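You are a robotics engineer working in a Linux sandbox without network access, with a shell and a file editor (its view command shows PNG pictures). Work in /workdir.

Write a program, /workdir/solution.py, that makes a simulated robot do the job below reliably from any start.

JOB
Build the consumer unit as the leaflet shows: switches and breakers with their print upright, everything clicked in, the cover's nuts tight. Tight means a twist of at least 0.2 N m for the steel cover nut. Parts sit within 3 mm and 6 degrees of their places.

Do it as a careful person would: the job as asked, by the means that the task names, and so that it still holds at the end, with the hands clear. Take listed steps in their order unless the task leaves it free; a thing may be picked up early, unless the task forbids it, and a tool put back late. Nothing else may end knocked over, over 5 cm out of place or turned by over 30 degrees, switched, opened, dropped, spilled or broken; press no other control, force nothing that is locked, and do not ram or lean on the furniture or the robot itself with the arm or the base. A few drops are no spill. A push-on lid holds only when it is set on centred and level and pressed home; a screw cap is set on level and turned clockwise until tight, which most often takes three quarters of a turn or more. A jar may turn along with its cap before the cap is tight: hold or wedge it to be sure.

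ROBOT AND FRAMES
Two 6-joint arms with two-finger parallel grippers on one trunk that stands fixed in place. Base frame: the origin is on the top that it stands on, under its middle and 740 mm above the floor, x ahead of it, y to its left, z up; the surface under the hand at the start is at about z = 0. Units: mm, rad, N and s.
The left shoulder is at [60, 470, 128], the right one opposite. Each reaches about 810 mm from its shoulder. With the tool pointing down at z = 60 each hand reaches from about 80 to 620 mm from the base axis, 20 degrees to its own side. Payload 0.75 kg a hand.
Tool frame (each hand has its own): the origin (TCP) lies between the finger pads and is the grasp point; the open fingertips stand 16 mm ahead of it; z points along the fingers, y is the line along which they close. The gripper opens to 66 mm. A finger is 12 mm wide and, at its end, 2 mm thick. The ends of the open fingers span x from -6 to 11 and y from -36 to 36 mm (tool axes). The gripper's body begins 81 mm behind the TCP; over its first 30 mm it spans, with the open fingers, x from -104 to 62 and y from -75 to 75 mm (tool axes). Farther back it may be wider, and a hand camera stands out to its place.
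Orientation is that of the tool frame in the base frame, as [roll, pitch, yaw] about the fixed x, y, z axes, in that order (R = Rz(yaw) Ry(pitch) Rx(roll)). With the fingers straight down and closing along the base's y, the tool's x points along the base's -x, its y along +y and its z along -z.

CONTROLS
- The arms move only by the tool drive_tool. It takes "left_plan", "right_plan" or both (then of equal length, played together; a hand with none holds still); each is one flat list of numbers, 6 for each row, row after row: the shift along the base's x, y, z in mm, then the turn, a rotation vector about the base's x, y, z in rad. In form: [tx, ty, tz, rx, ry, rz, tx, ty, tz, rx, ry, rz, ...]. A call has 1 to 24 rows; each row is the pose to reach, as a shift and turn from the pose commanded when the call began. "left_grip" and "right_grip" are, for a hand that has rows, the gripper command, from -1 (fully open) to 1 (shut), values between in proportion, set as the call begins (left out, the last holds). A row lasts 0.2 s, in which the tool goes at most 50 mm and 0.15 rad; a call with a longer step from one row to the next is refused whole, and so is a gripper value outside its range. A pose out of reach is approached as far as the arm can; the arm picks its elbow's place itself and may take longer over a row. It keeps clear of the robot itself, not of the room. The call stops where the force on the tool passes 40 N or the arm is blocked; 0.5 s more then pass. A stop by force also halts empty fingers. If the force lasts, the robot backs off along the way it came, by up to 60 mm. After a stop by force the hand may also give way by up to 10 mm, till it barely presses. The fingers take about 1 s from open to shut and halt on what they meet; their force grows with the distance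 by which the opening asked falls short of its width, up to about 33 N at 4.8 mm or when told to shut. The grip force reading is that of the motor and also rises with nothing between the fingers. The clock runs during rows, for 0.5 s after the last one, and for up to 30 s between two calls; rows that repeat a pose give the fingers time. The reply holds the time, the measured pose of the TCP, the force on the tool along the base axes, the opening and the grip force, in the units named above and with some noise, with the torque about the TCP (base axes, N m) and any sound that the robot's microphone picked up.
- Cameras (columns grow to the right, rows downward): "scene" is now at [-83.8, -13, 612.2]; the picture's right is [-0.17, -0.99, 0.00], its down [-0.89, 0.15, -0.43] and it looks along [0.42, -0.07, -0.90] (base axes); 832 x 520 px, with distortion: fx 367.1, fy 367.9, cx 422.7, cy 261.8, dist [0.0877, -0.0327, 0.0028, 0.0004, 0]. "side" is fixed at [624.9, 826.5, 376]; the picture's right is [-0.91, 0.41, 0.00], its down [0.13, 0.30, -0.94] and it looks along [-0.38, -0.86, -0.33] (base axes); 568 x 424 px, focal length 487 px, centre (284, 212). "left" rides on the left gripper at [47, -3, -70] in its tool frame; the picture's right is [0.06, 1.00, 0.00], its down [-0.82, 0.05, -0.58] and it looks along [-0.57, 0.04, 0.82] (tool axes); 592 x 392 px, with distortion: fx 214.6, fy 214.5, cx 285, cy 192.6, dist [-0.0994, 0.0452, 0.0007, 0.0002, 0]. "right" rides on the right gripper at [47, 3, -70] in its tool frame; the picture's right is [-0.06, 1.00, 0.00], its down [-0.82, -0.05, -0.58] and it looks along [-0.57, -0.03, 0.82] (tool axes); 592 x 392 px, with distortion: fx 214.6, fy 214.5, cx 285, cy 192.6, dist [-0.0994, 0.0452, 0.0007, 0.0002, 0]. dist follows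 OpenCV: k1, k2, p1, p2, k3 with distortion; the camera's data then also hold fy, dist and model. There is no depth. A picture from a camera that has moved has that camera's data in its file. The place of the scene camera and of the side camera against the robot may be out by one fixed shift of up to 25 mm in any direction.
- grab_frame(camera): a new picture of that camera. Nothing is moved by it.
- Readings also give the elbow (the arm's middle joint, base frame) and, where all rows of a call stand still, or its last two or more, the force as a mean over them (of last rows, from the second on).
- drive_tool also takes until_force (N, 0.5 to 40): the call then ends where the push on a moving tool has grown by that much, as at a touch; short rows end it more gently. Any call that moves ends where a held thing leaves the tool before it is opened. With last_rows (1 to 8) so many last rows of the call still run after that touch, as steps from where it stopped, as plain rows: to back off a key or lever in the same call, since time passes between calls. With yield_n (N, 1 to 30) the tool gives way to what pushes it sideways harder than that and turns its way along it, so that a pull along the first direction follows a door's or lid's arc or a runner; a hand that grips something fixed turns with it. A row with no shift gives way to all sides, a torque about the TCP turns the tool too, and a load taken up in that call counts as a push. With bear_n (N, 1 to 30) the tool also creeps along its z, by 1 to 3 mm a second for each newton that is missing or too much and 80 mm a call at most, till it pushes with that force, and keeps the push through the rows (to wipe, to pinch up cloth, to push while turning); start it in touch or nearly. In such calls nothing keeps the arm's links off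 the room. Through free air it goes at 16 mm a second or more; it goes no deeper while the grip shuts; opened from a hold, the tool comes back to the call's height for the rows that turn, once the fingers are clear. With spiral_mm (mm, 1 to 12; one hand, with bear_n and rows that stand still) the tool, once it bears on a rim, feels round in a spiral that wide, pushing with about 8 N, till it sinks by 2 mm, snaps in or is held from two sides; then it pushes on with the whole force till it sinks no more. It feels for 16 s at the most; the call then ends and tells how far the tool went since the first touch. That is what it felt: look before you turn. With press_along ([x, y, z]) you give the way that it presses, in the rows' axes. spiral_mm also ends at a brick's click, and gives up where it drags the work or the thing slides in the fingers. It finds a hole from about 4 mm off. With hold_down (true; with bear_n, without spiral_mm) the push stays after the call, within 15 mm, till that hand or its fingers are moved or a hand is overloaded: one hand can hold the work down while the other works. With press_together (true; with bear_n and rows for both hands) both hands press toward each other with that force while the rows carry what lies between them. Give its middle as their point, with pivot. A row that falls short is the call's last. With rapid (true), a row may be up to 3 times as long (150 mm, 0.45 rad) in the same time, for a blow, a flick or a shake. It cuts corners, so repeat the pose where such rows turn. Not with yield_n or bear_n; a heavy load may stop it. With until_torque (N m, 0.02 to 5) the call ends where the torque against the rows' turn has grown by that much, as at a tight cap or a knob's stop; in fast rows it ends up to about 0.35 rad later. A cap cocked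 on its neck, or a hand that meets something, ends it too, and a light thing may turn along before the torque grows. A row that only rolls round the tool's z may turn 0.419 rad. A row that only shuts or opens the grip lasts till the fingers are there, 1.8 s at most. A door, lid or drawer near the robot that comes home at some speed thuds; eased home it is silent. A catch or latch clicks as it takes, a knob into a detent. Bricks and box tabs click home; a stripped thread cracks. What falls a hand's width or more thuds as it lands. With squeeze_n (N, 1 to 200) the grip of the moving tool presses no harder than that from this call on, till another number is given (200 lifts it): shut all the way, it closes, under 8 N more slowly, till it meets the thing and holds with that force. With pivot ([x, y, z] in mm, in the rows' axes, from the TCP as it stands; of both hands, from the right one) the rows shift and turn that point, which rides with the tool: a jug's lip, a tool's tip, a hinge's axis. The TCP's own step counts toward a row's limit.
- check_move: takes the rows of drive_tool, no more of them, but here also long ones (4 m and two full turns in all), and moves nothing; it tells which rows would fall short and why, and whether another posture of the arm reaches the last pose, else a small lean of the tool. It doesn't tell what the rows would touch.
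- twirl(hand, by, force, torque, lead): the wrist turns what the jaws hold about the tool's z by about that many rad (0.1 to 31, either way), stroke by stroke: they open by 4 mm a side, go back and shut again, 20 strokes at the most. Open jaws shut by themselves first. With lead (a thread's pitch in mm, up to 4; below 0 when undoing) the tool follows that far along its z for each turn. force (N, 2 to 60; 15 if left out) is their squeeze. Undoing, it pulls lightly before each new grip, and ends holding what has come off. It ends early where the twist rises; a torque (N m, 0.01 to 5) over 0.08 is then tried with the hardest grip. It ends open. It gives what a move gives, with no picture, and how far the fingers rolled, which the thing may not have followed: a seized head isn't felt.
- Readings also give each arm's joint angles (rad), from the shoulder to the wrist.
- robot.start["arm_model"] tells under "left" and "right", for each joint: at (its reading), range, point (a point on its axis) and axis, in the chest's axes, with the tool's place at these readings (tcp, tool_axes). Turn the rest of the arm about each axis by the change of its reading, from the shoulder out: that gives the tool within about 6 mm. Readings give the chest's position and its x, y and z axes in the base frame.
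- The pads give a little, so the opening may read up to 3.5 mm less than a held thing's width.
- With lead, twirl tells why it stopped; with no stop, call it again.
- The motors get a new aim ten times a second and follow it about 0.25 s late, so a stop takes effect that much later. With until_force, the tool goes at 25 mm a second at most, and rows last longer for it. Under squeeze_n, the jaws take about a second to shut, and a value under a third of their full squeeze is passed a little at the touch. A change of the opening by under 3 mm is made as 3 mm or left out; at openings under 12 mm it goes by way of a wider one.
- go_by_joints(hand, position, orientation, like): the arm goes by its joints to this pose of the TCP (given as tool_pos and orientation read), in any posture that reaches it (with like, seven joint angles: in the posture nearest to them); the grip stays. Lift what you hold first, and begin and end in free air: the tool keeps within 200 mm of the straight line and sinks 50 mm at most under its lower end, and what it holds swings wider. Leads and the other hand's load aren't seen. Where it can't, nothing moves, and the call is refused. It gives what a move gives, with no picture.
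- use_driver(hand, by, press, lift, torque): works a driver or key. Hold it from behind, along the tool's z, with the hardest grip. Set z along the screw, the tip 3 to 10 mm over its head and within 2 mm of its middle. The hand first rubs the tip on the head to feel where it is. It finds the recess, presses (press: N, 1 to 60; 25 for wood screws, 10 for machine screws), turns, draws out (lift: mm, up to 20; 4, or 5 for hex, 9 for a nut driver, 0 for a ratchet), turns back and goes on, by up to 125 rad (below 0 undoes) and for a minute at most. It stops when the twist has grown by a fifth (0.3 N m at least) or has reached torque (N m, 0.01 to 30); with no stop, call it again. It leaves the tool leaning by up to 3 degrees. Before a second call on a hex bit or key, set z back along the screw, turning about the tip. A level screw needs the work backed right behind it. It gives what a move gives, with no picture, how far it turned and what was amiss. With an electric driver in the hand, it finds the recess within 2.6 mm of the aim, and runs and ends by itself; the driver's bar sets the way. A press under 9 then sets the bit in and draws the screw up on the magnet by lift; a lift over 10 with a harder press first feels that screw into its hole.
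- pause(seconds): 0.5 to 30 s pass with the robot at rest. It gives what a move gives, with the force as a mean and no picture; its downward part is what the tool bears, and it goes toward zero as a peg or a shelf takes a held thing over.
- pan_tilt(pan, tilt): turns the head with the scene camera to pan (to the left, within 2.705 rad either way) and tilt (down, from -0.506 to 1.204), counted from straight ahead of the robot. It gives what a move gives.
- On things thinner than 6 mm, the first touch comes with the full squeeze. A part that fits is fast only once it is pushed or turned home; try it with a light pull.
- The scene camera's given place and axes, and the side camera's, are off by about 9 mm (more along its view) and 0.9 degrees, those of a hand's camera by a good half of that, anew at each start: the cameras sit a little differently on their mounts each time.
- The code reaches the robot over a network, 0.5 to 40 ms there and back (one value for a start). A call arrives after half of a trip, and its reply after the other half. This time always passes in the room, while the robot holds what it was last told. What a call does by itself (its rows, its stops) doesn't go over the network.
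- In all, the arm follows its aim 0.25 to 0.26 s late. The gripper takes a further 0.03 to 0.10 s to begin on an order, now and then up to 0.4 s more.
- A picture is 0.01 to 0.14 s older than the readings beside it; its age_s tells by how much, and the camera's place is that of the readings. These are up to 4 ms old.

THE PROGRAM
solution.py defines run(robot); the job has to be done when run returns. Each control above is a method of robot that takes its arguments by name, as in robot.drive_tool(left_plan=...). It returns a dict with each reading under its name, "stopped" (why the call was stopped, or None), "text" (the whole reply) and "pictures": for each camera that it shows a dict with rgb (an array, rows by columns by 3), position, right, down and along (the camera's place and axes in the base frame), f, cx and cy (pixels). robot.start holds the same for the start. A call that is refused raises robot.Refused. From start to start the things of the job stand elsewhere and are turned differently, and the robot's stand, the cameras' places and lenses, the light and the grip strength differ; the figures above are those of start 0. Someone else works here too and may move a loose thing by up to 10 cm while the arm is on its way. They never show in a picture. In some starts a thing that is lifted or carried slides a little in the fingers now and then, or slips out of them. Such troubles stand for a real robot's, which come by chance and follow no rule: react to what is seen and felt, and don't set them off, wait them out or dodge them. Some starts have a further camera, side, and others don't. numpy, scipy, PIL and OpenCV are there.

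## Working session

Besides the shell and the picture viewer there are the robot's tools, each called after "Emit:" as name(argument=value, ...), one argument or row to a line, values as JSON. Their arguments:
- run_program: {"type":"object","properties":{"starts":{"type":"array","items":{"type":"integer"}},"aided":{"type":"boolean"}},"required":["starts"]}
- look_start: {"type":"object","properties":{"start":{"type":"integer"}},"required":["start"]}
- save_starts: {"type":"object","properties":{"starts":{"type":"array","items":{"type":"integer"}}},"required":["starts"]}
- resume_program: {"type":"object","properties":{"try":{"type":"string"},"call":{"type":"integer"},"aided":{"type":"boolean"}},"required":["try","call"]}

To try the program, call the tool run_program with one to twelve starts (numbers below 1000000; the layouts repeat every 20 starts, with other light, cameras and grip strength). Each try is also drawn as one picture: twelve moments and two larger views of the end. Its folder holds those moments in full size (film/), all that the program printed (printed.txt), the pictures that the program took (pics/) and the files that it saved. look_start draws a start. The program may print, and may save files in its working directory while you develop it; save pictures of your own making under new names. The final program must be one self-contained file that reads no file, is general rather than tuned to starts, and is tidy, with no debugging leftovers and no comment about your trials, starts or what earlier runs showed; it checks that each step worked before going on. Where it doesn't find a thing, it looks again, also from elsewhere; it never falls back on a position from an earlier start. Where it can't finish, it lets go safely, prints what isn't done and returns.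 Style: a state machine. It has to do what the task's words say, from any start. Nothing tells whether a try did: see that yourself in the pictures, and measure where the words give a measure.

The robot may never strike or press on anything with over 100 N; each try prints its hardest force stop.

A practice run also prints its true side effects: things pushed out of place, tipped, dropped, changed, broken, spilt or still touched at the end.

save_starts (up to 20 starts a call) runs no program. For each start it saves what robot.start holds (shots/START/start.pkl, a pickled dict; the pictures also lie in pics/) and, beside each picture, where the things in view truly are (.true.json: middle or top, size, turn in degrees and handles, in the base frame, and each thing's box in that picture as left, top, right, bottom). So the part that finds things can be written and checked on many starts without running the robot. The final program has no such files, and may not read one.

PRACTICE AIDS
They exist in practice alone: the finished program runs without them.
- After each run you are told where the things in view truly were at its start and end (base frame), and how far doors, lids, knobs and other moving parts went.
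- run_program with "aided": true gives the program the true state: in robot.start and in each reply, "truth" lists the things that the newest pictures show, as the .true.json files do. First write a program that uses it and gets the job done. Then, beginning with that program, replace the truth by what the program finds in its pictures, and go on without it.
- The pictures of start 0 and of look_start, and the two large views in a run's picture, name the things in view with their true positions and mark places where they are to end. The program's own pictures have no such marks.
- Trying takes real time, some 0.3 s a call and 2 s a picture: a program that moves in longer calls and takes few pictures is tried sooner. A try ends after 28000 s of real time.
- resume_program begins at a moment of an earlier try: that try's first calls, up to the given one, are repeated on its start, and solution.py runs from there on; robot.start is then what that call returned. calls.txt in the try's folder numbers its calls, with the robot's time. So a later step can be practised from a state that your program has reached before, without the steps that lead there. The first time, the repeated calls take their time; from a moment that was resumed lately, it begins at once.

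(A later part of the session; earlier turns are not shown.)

```bash
cd /workdir; ls -la . src dev tmp runs | head -150; wc -l src/*.py
```

```text
.:
total 48
drwxr-xr-x  9 agent agent 4096 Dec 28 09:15 .
drwxr-xr-x 22 root  root  4096 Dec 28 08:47 ..
drwxr-xr-x  3 agent agent 4096 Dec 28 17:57 dev
drwxr-xr-x  2 agent agent 4096 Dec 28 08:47 pics
drwxr-xr-x 29 agent agent 4096 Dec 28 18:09 runs
drwxr-xr-x 22 agent agent 4096 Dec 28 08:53 shots
-rw-r--r--  1 agent agent 2573 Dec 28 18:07 solution.py
drwxr-xr-x  2 agent agent 4096 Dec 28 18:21 src
drwxr-xr-x  3 agent agent 4096 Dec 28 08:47 start0
drwxr-xr-x  2 agent agent 4096 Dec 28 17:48 tmp

dev:
total 48
drwxr-xr-x 3 agent agent 4096 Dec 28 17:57 .
drwxr-xr-x 9 agent agent 4096 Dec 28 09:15 ..
drwxr-xr-x 2 agent agent 4096 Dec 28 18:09 __pycache__
-rw-r--r-- 1 agent agent 4077 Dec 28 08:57 k0.py
-rw-r--r-- 1 agent agent 1882 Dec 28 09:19 k1.py
-rw-r--r-- 1 agent agent 1530 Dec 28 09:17 mk.py
-rw-r--r-- 1 agent agent 1010 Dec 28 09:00 mont.py
-rw-r--r-- 1 agent agent 6011 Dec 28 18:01 pf.py
-rw-r--r-- 1 agent agent 5543 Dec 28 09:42 pm.py
-rw-r--r-- 1 agent agent  384 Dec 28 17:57 watch.py

runs:
total 116
drwxr-xr-x 29 agent agent 4096 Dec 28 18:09 .
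drwxr-xr-x  9 agent agent 4096 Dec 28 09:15 ..
drwxr-xr-x  4 agent agent 4096 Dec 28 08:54 002_start1
drwxr-xr-x  4 agent agent 4096 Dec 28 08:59 003_start4
drwxr-xr-x  4 agent agent 4096 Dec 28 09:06 004_start4
drwxr-xr-x  4 agent agent 4096 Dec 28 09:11 005_start0
drwxr-xr-x  4 agent agent 4096 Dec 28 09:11 005_start11
drwxr-xr-x  4 agent agent 4096 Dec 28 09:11 005_start13
drwxr-xr-x  4 agent agent 4096 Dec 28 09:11 005_start2
drwxr-xr-x  4 agent agent 4096 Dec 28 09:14 006_start1
drwxr-xr-x  4 agent agent 4096 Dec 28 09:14 006_start2
drwxr-xr-x  4 agent agent 4096 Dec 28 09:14 006_start3
drwxr-xr-x  4 agent agent 4096 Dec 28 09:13 006_start5
drwxr-xr-x  4 agent agent 4096 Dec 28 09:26 007_start24
drwxr-xr-x  4 agent agent 4096 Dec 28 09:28 007_start4
drwxr-xr-x  4 agent agent 4096 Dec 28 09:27 007_start7
drwxr-xr-x  4 agent agent 4096 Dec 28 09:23 007_start8
drwxr-xr-x  4 agent agent 4096 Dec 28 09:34 008_start1
drwxr-xr-x  4 agent agent 4096 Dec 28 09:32 008_start2
drwxr-xr-x  4 agent agent 4096 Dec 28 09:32 008_start3
drwxr-xr-x  4 agent agent 4096 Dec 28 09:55 009_start1
drwxr-xr-x  4 agent agent 4096 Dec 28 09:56 009_start12
drwxr-xr-x  4 agent agent 4096 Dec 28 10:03 009_start14
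drwxr-xr-x  4 agent agent 4096 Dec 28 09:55 009_start2
drwxr-xr-x  4 agent agent 4096 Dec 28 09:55 009_start3
drwxr-xr-x  4 agent agent 4096 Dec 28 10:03 009_start5
drwxr-xr-x  4 agent agent 4096 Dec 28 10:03 009_start6
drwxr-xr-x  4 agent agent 4096 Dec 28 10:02 009_start9
drwxr-xr-x  4 agent agent 4096 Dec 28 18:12 010_start0

src:
total 104
drwxr-xr-x 2 agent agent  4096 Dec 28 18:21 .
drwxr-xr-x 9 agent agent  4096 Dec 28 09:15 ..
-rw-r--r-- 1 agent agent  2967 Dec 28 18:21 a_geometry.py
-rw-r--r-- 1 agent agent  8141 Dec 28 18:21 b_solids.py
-rw-r--r-- 1 agent agent  3847 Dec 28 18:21 c0_arm.py
-rw-r--r-- 1 agent agent  3192 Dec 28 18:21 c1_gripper.py
-rw-r--r-- 1 agent agent  4581 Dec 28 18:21 c2_parts.py
-rw-r--r-- 1 agent agent  6317 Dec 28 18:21 c3_kinds.py
-rw-r--r-- 1 agent agent 17479 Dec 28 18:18 d_vision.py
-rw-r--r-- 1 agent agent  3722 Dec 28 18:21 e_belief.py
-rw-r--r-- 1 agent agent 15704 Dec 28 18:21 f_view.py
-rw-r--r-- 1 agent agent  6886 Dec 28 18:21 g_room.py
-rw-r--r-- 1 agent agent  8299 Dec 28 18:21 h_plan.py

tmp:
total 16164
drwxr-xr-x 2 agent agent    4096 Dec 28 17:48 .
drwxr-xr-x 9 agent agent    4096 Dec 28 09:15 ..
-rw-r--r-- 1 agent agent 1564467 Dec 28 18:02 a.png
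-rw-r--r-- 1 agent agent  335464 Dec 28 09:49 b.png
-rw-r--r-- 1 agent agent  117093 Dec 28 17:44 cal.pkl
-rw-r--r-- 1 agent agent    1034 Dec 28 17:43 cal.py
-rw-r--r-- 1 agent agent    1977 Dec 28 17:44 cal2.py
-rw-r--r-- 1 agent agent 4446725 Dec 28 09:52 col.pkl
-rw-r--r-- 1 agent agent    2953 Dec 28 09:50 col.py
-rw-r--r-- 1 agent agent     771 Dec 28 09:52 col2.py
-rw-r--r-- 1 agent agent    3128 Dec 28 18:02 det.py
-rw-r--r-- 1 agent agent    1249 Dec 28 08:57 ex1.py
-rw-r--r-- 1 agent agent    1991 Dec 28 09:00 ex2.py
-rw-r--r-- 1 agent agent     740 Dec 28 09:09 ex3.py
-rw-r--r-- 1 agent agent    2075 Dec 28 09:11 ex4.py
-rw-r--r-- 1 agent agent    4275 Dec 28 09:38 fb.pkl
-rw-r--r-- 1 agent agent    1168 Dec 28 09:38 fb.py
-rw-r--r-- 1 agent agent    1186 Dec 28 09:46 fbar.py
-rw-r--r-- 1 agent agent    1878 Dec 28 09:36 ff.py
-rw-r--r-- 1 agent agent    1499 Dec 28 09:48 fgr.py
-rw-r--r-- 1 agent agent     633 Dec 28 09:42 fm.py
-rw-r--r-- 1 agent agent    1605 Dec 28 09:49 fmat.py
-rw-r--r-- 1 agent agent    3911 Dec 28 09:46 fmod.pkl
-rw-r--r-- 1 agent agent    1992 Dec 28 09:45 fmod.py
-rw-r--r-- 1 agent agent    1637 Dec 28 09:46 fmod2.py
-rw-r--r-- 1 agent agent    2324 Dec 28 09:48 fnut.py
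-rw-r--r-- 1 agent agent    1026 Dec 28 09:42 fs.py
-rw-r--r-- 1 agent agent    1066 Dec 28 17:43 lag.py
-rw-r--r-- 1 agent agent    1175 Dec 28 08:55 leaf.py
-rw-r--r-- 1 agent agent 2940671 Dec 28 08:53 m0.png
-rw-r--r-- 1 agent agent 2906832 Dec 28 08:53 m1.png
-rw-r--r-- 1 agent agent 3003811 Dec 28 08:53 m2.png
-rw-r--r-- 1 agent agent 1047618 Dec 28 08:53 m3.png
-rw-r--r-- 1 agent agent    1240 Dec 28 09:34 rect.py
-rw-r--r-- 1 agent agent    1423 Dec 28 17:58 t.py
-rw-r--r-- 1 agent agent   33019 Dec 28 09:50 truth.pkl
-rw-r--r-- 1 agent agent   25958 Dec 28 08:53 truth.txt
  116 src/a_geometry.py
  158 src/b_solids.py
   73 src/c0_arm.py
   68 src/c1_gripper.py
   88 src/c2_parts.py
  111 src/c3_kinds.py
  307 src/d_vision.py
  101 src/e_belief.py
  287 src/f_view.py
  128 src/g_room.py
  153 src/h_plan.py
 1590 total
```

```bash
cd /workdir; cat src/a_geometry.py src/b_solids.py src/c0_arm.py src/c1_gripper.py
```

```text
"""Builds the consumer unit that the leaflet shows.

The parts are found by fitting solid models to the edges in the pictures; the same fits calibrate
the soft arms while they work. A planner strings picks, hand-overs and set-downs together until a
hand holds a part the way it goes in, and a state machine carries that out and checks each step.
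Lengths are in mm, angles in rad, poses are 4 x 4 matrices.
"""
import collections
import functools
import itertools
import math
from math import pi, radians

import cv2
import numpy as np
from numpy.linalg import norm
from scipy.sparse import csr_matrix
from scipy.sparse.csgraph import dijkstra
from scipy.spatial import ConvexHull
from scipy.spatial.transform import Rotation

cv2.setNumThreads(1)


# ---------------------------------------------------------------- poses

UP = np.array([0.0, 0.0, 1.0])


def rot_x(a):
    c, s = math.cos(a), math.sin(a)
    return np.array([[1, 0, 0], [0, c, -s], [0, s, c]])


def rot_y(a):
    c, s = math.cos(a), math.sin(a)
    return np.array([[c, 0, s], [0, 1, 0], [-s, 0, c]])


def rot_z(a):
    c, s = math.cos(a), math.sin(a)
    return np.array([[c, -s, 0], [s, c, 0], [0, 0, 1]])


def rot(vector):
    return cv2.Rodrigues(np.asarray(vector, float))[0]


def turn_of(R):
    """The rotation vector of a rotation matrix."""
    v = np.array([R[2, 1] - R[1, 2], R[0, 2] - R[2, 0], R[1, 0] - R[0, 1]]) / 2
    s, c = norm(v), (R[0, 0] + R[1, 1] + R[2, 2] - 1) / 2
    if c < -0.9:
        return Rotation.from_matrix(R[:3, :3]).as_rotvec()
    return v * (math.atan2(s, c) / s) if s > 1e-9 else v


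def pose(R=None, p=(0, 0, 0)):
    T = np.eye(4)
    if R is not None:
        T[:3, :3] = R
    T[:3, 3] = p
    return T


def inverse(T):
    return pose(T[:3, :3].T, -T[:3, :3].T @ T[:3, 3])


def apply(T, points):
    return np.asarray(points, float) @ T[:3, :3].T + T[:3, 3]


def shifted(T, by):
    return pose(T[:3, :3], T[:3, 3] + by)


def nudged(T, step):
    """T shifted by step[:3] and turned about its own origin by step[3:], in the outer axes."""
    return pose(rot(step[3:]) @ T[:3, :3], T[:3, 3] + step[:3])


def difference(A, B):
    """The step that nudges B into A."""
    return np.concatenate([A[:3, 3] - B[:3, 3], turn_of(A[:3, :3] @ B[:3, :3].T)])


def blend(A, B, share):
    return nudged(A, difference(B, A) * share)


def skew(v):
    return np.array([[0, -v[2], v[1]], [v[2], 0, -v[0]], [-v[1], v[0], 0]])


def unit(v):
    return v / (norm(v, axis=-1, keepdims=True) + 1e-12)


def wrapped(a):
    return (a + pi) % (2 * pi) - pi


def heading(v):
    return math.atan2(v[1], v[0])


def rot_between(a, b):
    """The shortest rotation that takes the direction a to b."""
    axis = np.cross(a, b)
    return rot(unit(axis) * math.atan2(norm(axis), np.dot(a, b)))


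def thinned(points, pitch):
    """One of the points from each cube of that size."""
    return points[np.unique(np.round(points / pitch), axis=0, return_index=True)[1]]


# ---------------------------------------------------------------- solid models

# A material's look under white light: the logs of red and of blue over green, how far these may
# stray, the range of its brightest channel, and how telling it is.
MATERIALS = {
    'white': (0.00, 0.00, 0.05, 80, 300, 1),
    'grey': (-0.02, 0.04, 0.045, 50, 200, 1),
    'rail': (0.01, 0.00, 0.05, 60, 185, 1),
    'black': (0.00, 0.03, 0.055, 0, 75, 1.5),
    'steel': (0.02, 0.00, 0.06, 30, 300, 1),
    'brass': (0.16, -0.52, 0.18, 45, 300, 1.5),
    'copper': (0.45, -0.35, 0.17, 40, 300, 1.5),
    'orange': (0.62, -0.52, 0.15, 55, 300, 2),
    'red': (0.95, -0.10, 0.22, 50, 300, 3),
    'yellow': (0.15, -1.10, 0.26, 105, 300, 3),
    'green': (-0.68, -0.45, 0.19, 35, 240, 2),
    'blue': (-0.40, 0.55, 0.12, 55, 300, 2),
    'mat': (-0.17, 0.21, 0.05, 35, 185, 0),
    'wood': (0.15, -0.33, 0.09, 50, 300, 0),
    'robot': (0.00, 0.00, 0.12, 0, 135, 0),
}
MATERIAL = {name: i for i, name in enumerate(MATERIALS)}
LOOKS = np.array(list(MATERIALS.values()), np.float32)
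NOTHING = -1


def box(x, y, z, material):
    return np.array(list(itertools.product(x, y, z)), float), material


def slab(x, profile, material):
    """A convex profile in y and z, drawn out along x."""
    return np.array([(a, y, z) for a in x for y, z in profile], float), material


def lathe(x, y, profile, material, sides=20):
    """A convex profile of radius and z, turned about the upright through x, y."""
    angles = np.arange(sides) * 2 * pi / sides
    wider = 1 + (pi / sides) ** 2 / 3
    return np.array([(x + r * wider * math.cos(a), y + r * wider * math.sin(a), z)
                     for r, z in profile for a in angles]), material


def ring(x, y, profile, material, sides=16):
    angles = np.arange(sides + 1) * 2 * pi / sides
    wider = 1 + (pi / sides) ** 2 / 3
    return [(np.array([(x + r * wider * math.cos(a), y + r * wider * math.sin(a), z)
                       for r, z in profile for a in angles[i:i + 2]]), material) for i in range(sides)]


def blocks_of(solids):
    """The lowest and highest corner of each solid that is more than a coat of paint."""
    return np.array([(corners.min(0), corners.max(0)) for corners, _ in solids if np.ptp(corners, axis=0).min() > 1.5])


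def facets(corners):
    """The planes, the edges and the triangles of a convex solid."""
    hull = ConvexHull(corners)
    planes, of_triangle = [], []
    for equation in hull.equations:
        same = [i for i, p in enumerate(planes) if np.abs(p - equation).max() < 1e-5]
        of_triangle.append(same[0] if same else len(planes))
        if not same:
            planes.append(equation)
    edges = []
    for i, (triangle, neighbours) in enumerate(zip(hull.simplices, hull.neighbors)):
        for k, j in enumerate(neighbours):
            if i < j and of_triangle[i] != of_triangle[j]:
                edges.append((corners[np.delete(triangle, k)], hull.equations[i, :3], hull.equations[j, :3]))
    return np.array(planes), edges, [(corners[t], e[:3]) for t, e in zip(hull.simplices, hull.equations)]


class Shape:
    """A union of convex solids, with points spread over its edges, its faces and lines drawn on top."""

    def __init__(self, solids, pitch=1.2, lowest=-np.inf, lines=()):
        def strewn(a, b, left, right):
            n = max(1, round(norm(b - a) / pitch))
            return [(*(a + (b - a) * (i + 0.5) / n), *((b - a) / n), *left, *right) for i in range(n)]

        planes, first, paint, face_rows = [], [], [], []
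        edge_rows = [row for ends in lines for row in strewn(*np.array(ends, float), UP, UP)]
        draw = np.random.default_rng(0)
        for corners, material in solids:
            own, edges, triangles = facets(corners)
            first.append(len(paint))
            planes.append(own)
            paint += [MATERIAL[material]] * len(own)
            for ends, left, right in edges:
                edge_rows += strewn(*ends, left, right)
            for (a, b, c), normal in triangles:
                n = int(norm(np.cross(b - a, c - a)) / 2 / (2.5 * pitch) ** 2 + draw.random())
                face_rows += [(*p, *normal, MATERIAL[material])
                              for p in draw.dirichlet((1, 1, 1), n) @ np.array([a, b, c])]
        self.solids = solids
        self.planes = np.vstack(planes).astype(np.float32)
        self.first, self.paint = np.array(first), np.array(paint)
        self.corners = np.vstack([corners for corners, _ in solids])
        self.low, self.high = self.corners.min(0), self.corners.max(0)
        self.middle, self.radius = (self.low + self.high) / 2, norm(self.high - self.low) / 2
        self.solid_middle = np.array([(c.min(0) + c.max(0)) / 2 for c, _ in solids])
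        self.solid_radius = np.array([norm(c.max(0) - c.min(0)) / 2 for c, _ in solids])
        self.hull = self.corners[ConvexHull(self.corners).vertices]
        edge_rows, face_rows = np.array(edge_rows), np.array(face_rows)
        edge_rows = edge_rows[(self.distance(edge_rows[:, :3]) > -0.05) & (edge_rows[:, 2] > lowest)]
        face_rows = face_rows[self.distance(face_rows[:, :3] + 0.05 * face_rows[:, 3:6]) > 0]
        # Any first few of the face points are a fair sample, with more than their share on small patches.
        counts = np.bincount(face_rows[:, 6].astype(int))[face_rows[:, 6].astype(int)]
        face_rows = face_rows[np.argsort(draw.random(len(face_rows)) * counts ** 0.5)]
        self.edge, self.run, self.left, self.right = np.split(edge_rows, 4, axis=1)
        self.drawn = (self.left == self.right).all(1)
        self.sharp = self.drawn | ((self.left * self.right).sum(1) < math.cos(radians(28)))
        self.edge_lot = np.arange(len(self.edge)) * 0.6180339887 % 1
        self.face, self.face_normal = face_rows[:, :3], face_rows[:, 3:6]
        self.face_paint, self.face_area = face_rows[:, 6].astype(int), (2.5 * pitch) ** 2

    def distance(self, points):
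        """Roughly how far points lie outside the shape; below zero inside."""
        heights = self.planes[:, :3] @ np.asarray(points, np.float32).T + self.planes[:, 3:]
        return np.maximum.reduceat(heights, self.first).min(0)

    def cast(self, eye, rays):
        """Where unit rays from the eye first meet the shape: the distance and the plane."""
        depth, plane = np.full(len(rays), np.inf, np.float32), np.zeros(len(rays), int)
        offset = self.solid_middle - eye
        along = rays @ offset.T
        near = ((offset ** 2).sum(1) - along ** 2 < self.solid_radius ** 2) & (along > -self.solid_radius)
        ends = np.append(self.first[1:], len(self.planes))
        heights = self.planes[:, :3] @ eye + self.planes[:, 3]
        for k in np.flatnonzero(near.any(0)):
            which, own = np.flatnonzero(near[:, k]), slice(self.first[k], ends[k])
            slope = self.planes[own, :3] @ rays[which].T + 1e-12
            at = -heights[own, None] / slope
            entering = np.where(slope < 0, at, -np.inf)
            enter, leave = entering.max(0), np.where(slope > 0, at, np.inf).min(0)
            hit = (enter < leave) & (enter > 0) & (enter < depth[which])
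            depth[which[hit]] = enter[hit]
            plane[which[hit]] = entering[:, hit].argmax(0) + self.first[k]
        return depth, plane


def cast(placed, rays):
    """Casts unit rays from a camera into shapes placed in its frame: distance, material, normal."""
    depth, paint = np.full(len(rays), np.inf, np.float32), np.full(len(rays), NOTHING)
    normal = np.zeros((len(rays), 3))
    for shape, T in placed:
        middle = apply(T, shape.middle)
        along = rays @ middle
        which = np.flatnonzero((middle @ middle - along ** 2 < shape.radius ** 2) & (along > -shape.radius))
        if len(which):
            reach, plane = shape.cast(-T[:3, :3].T @ T[:3, 3], rays[which] @ T[:3, :3])
            nearer = reach < depth[which]
            which, plane = which[nearer], plane[nearer]
            depth[which], paint[which] = reach[nearer], shape.paint[plane]
            normal[which] = shape.planes[plane, :3] @ T[:3, :3].T
    return depth, paint, normal


# ---------------------------------------------------------------- the arms' kinematics

SHOULDERS = {'left': np.array([60.0, 470.0, 128.3]), 'right': np.array([60.0, -470.0, 128.3])}
UPPER_ARM, FOREARM, HAND = np.array([60.0, 0.0, 300.0]), 300.0, 199.7
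TOOL_AXES = np.array([[0.0, 0, 1], [0, 1, 0], [-1, 0, 0]])
# The joint angles used here: inside the joints' ranges, and away from a straight elbow or wrist.
LOWEST = np.array([-2.0, -1.6, 0.52, -2.9, 0.3, -2.92])
HIGHEST = np.array([2.0, 1.15, 2.95, 2.9, 2.1, 2.92])


def turns(angles, axis):
    """Rotation matrices about the x, y or z axis for an array of angles."""
    R = np.zeros(np.shape(angles) + (3, 3))
    i, j = (axis + 1) % 3, (axis + 2) % 3
    R[..., axis, axis], R[..., i, i], R[..., j, i] = 1, np.cos(angles), np.sin(angles)
    R[..., j, j], R[..., i, j] = R[..., i, i], -R[..., j, i]
    return R


class Posture:
    """Where an arm's joints and tool are at the joint angles q, or at an array of them."""

    def __init__(self, side, q):
        q = np.moveaxis(np.asarray(q, float), -1, 0)
        upper = turns(q[0], 2) @ turns(q[1], 1)
        fore = upper @ turns(q[2] - pi / 2, 1)
        hand = fore @ turns(q[3], 0) @ turns(q[4], 1)
        self.shoulder = SHOULDERS[side] + 0 * upper[..., 0]
        self.elbow = self.shoulder + upper @ UPPER_ARM
        self.wrist = self.elbow + fore[..., 0] * FOREARM
        self.forearm = fore
        self.axes = [UP, upper[..., 1], upper[..., 1], fore[..., 0], hand[..., 1], hand[..., 0]]
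        self.tool = np.zeros(q.shape[1:] + (4, 4))
        self.tool[..., :3, :3] = hand @ turns(q[5], 0) @ TOOL_AXES
        self.tool[..., :3, 3], self.tool[..., 3, 3] = self.wrist + hand[..., 0] * HAND, 1

    def jacobian(self, point):
        """How a point that rides on the tool shifts and turns with each joint."""
        pivots = np.array([self.shoulder, self.shoulder, self.elbow, self.wrist, self.wrist, self.wrist])
        return np.hstack([np.cross(self.axes, point - pivots), self.axes]).T

    def loads(self):
        """The torques, in N m, that the arm's own weight puts on its joints."""
        links = ((2, 8, (self.shoulder + self.elbow) / 2), (4, 8, (self.elbow + self.wrist) / 2),
                 (6, 6, self.wrist + 70 * self.tool[:3, 2] - 8 * self.tool[:3, 0]))
        return sum(-weight * self.jacobian(middle)[2] * (np.arange(6) < joints) for joints, weight, middle in links) / 1000


def joints_for(side, tools):
    """The joint angles, elbow up, for a pose of the tool or an array of them."""
    wrist = tools[..., :3, 3] - HAND * tools[..., :3, 2] - SHOULDERS[side]
    reach, upper = norm(wrist, axis=-1), norm(UPPER_ARM)
    waist = np.arctan2(wrist[..., 1], wrist[..., 0])
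    rise = np.arcsin(wrist[..., 2] / reach) + np.arccos(np.clip(
        (upper ** 2 + reach ** 2 - FOREARM ** 2) / (2 * upper * reach), -1, 1))
    pitch = np.arccos(np.clip((reach ** 2 - upper ** 2 - FOREARM ** 2) / (2 * upper * FOREARM), -1, 1)) - rise
    shoulder = math.atan2(UPPER_ARM[2], UPPER_ARM[0]) - rise
    rest = turns(-pitch, 1) @ turns(-waist, 2) @ tools[..., :3, :3] @ TOOL_AXES.T
    return np.stack([waist, shoulder, pitch - shoulder + pi / 2, np.arctan2(rest[..., 1, 0], -rest[..., 2, 0]),
                     np.arccos(np.clip(rest[..., 0, 0], -1, 1)), np.arctan2(rest[..., 0, 1], rest[..., 0, 2])], -1)


def leeway(q):
    """How far joint angles are from the ends of their ranges, and the hand from the forearm; below zero outside."""
    folded = HIGHEST[4] + 0.45 * np.minimum(np.cos(q[..., 5]), 0) - q[..., 4]
    return np.minimum(np.minimum(q - LOWEST, HIGHEST - q).min(-1), folded)


def pointing(facing, lean=0.0):
    """A tool that points down, its camera looking along a heading, its fingers leaning that way."""
    return rot_z(facing) @ rot_y(-lean) @ np.diag([-1.0, 1.0, -1.0])


# ---------------------------------------------------------------- the gripper, in its tool frame

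TIP = np.array([2.5, 0.0, 16.0])
OPEN = 66.0
SIDES = (-1, 1)


def finger_solids(opening):
    """Both fingers: two struts each that meet in the tip, and the root behind them."""
    apex = [(0.8, 0.1, 16), (0.8, 1.0, 16), (0.8, 1.85, -1.5), (0.8, 7.9, -1.5)]
    struts = [apex + [(7.6, 0.1, 16), (7.6, 1.0, 16), (17.35, 5.3, -36), (17.65, 24.5, -36),
                      (7.8, 5.3, -36), (7.8, 24.5, -36)],
              apex + [(-2.6, 0.1, 16), (-2.6, 1.0, 16), (-21.3, 5.2, -36), (-21.3, 20.8, -36),
                      (-10.8, 5.2, -36), (-10.8, 20.8, -36)]]
    roots = [[(x, y, z) for y in (5.3, 26.5) for x, z in outline] for outline in (
        ((7.8, -36), (17.5, -36), (24.5, -43), (27, -51), (25, -59), (18, -62)),
        ((-10.8, -36), (-21.3, -36), (-27, -52), (-25, -60), (-18, -62)),
        ((-20, -57), (20, -57), (-20, -78), (20, -78)))]
    return [((np.array(corners) + (0, opening / 2, 0)) * (1, side, 1), 'robot')
            for side in (1, -1) for corners in struts + roots]


@functools.lru_cache(maxsize=None)
def finger_shape(opening):
    return Shape(finger_solids(opening), pitch=0.7, lowest=-31)


def fingers(opening):
    return finger_shape(round(opening * 2) / 2)


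# The rail, the motor, the blind housing and the camera.
HAND_BODY = [box((-30, 20), (-76, 76), (-108, -76), 'robot'), box((-38, 22), (-25, 25), (-200, -105), 'robot'),
             box((-106, -36), (-23, 23), (-140, -86), 'robot'), box((20, 64), (-17, 17), (-102, -64), 'robot')]
HAND_SHAPE = Shape(HAND_BODY, pitch=10)
FOREARM_SHAPE = Shape([box((-40, FOREARM + 35), (-42, 42), (-32, 32), 'robot')], pitch=20)


def finger_section(back):
    """A finger's extent in x, and outward from its tip's inner face, that far behind its tip."""
    return ((max(-2.6 - 0.36 * back, -27), 7.6 + 0.19 * back + 9 * (back > 55)),
            (min(0.1 * back, 5.3), min(1 + 0.42 * back, 26.5)))


@functools.lru_cache(maxsize=None)
def hand_beads(opening):
    """Spheres, as rows of x, y, z and radius, that stand for the hand where it must keep clear of things."""
    beads = []
    for back, side in itertools.product((0, 5, 11, 18, 26, 35, 45, 56, 68), SIDES):
        (x0, x1), (y0, y1), r = *finger_section(back), 0.07 * back
        beads += [(x, side * (opening / 2 + y), TIP[2] - back, r)
                  for x in np.linspace(x0 + r, x1 - r, 3) for y in (y0 + r, y1 - r)]
    for corners, _ in HAND_BODY:
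        counts = np.round(np.ptp(corners, axis=0) / 24).astype(int)
        cell = np.ptp(corners, axis=0) / counts
        beads += [(*(corners.min(0) + cell * (np.array(i) + 0.5)), norm(cell) / 2) for i in np.ndindex(*counts)]
    return np.array(beads)


def hand_blocks(opening):
    """Boxes that stand for the hand where it is in the other hand's way."""
    solids = list(HAND_BODY)
    for (near, far), side in itertools.product(itertools.pairwise((0, 7, 15, 25, 38, 54, 94)), SIDES):
        x, y = finger_section(far)
        solids.append(box(x, (side * opening / 2, side * (opening / 2 + y[1])), (TIP[2] - near, TIP[2] - far), 'robot'))
    return blocks_of(solids)
```

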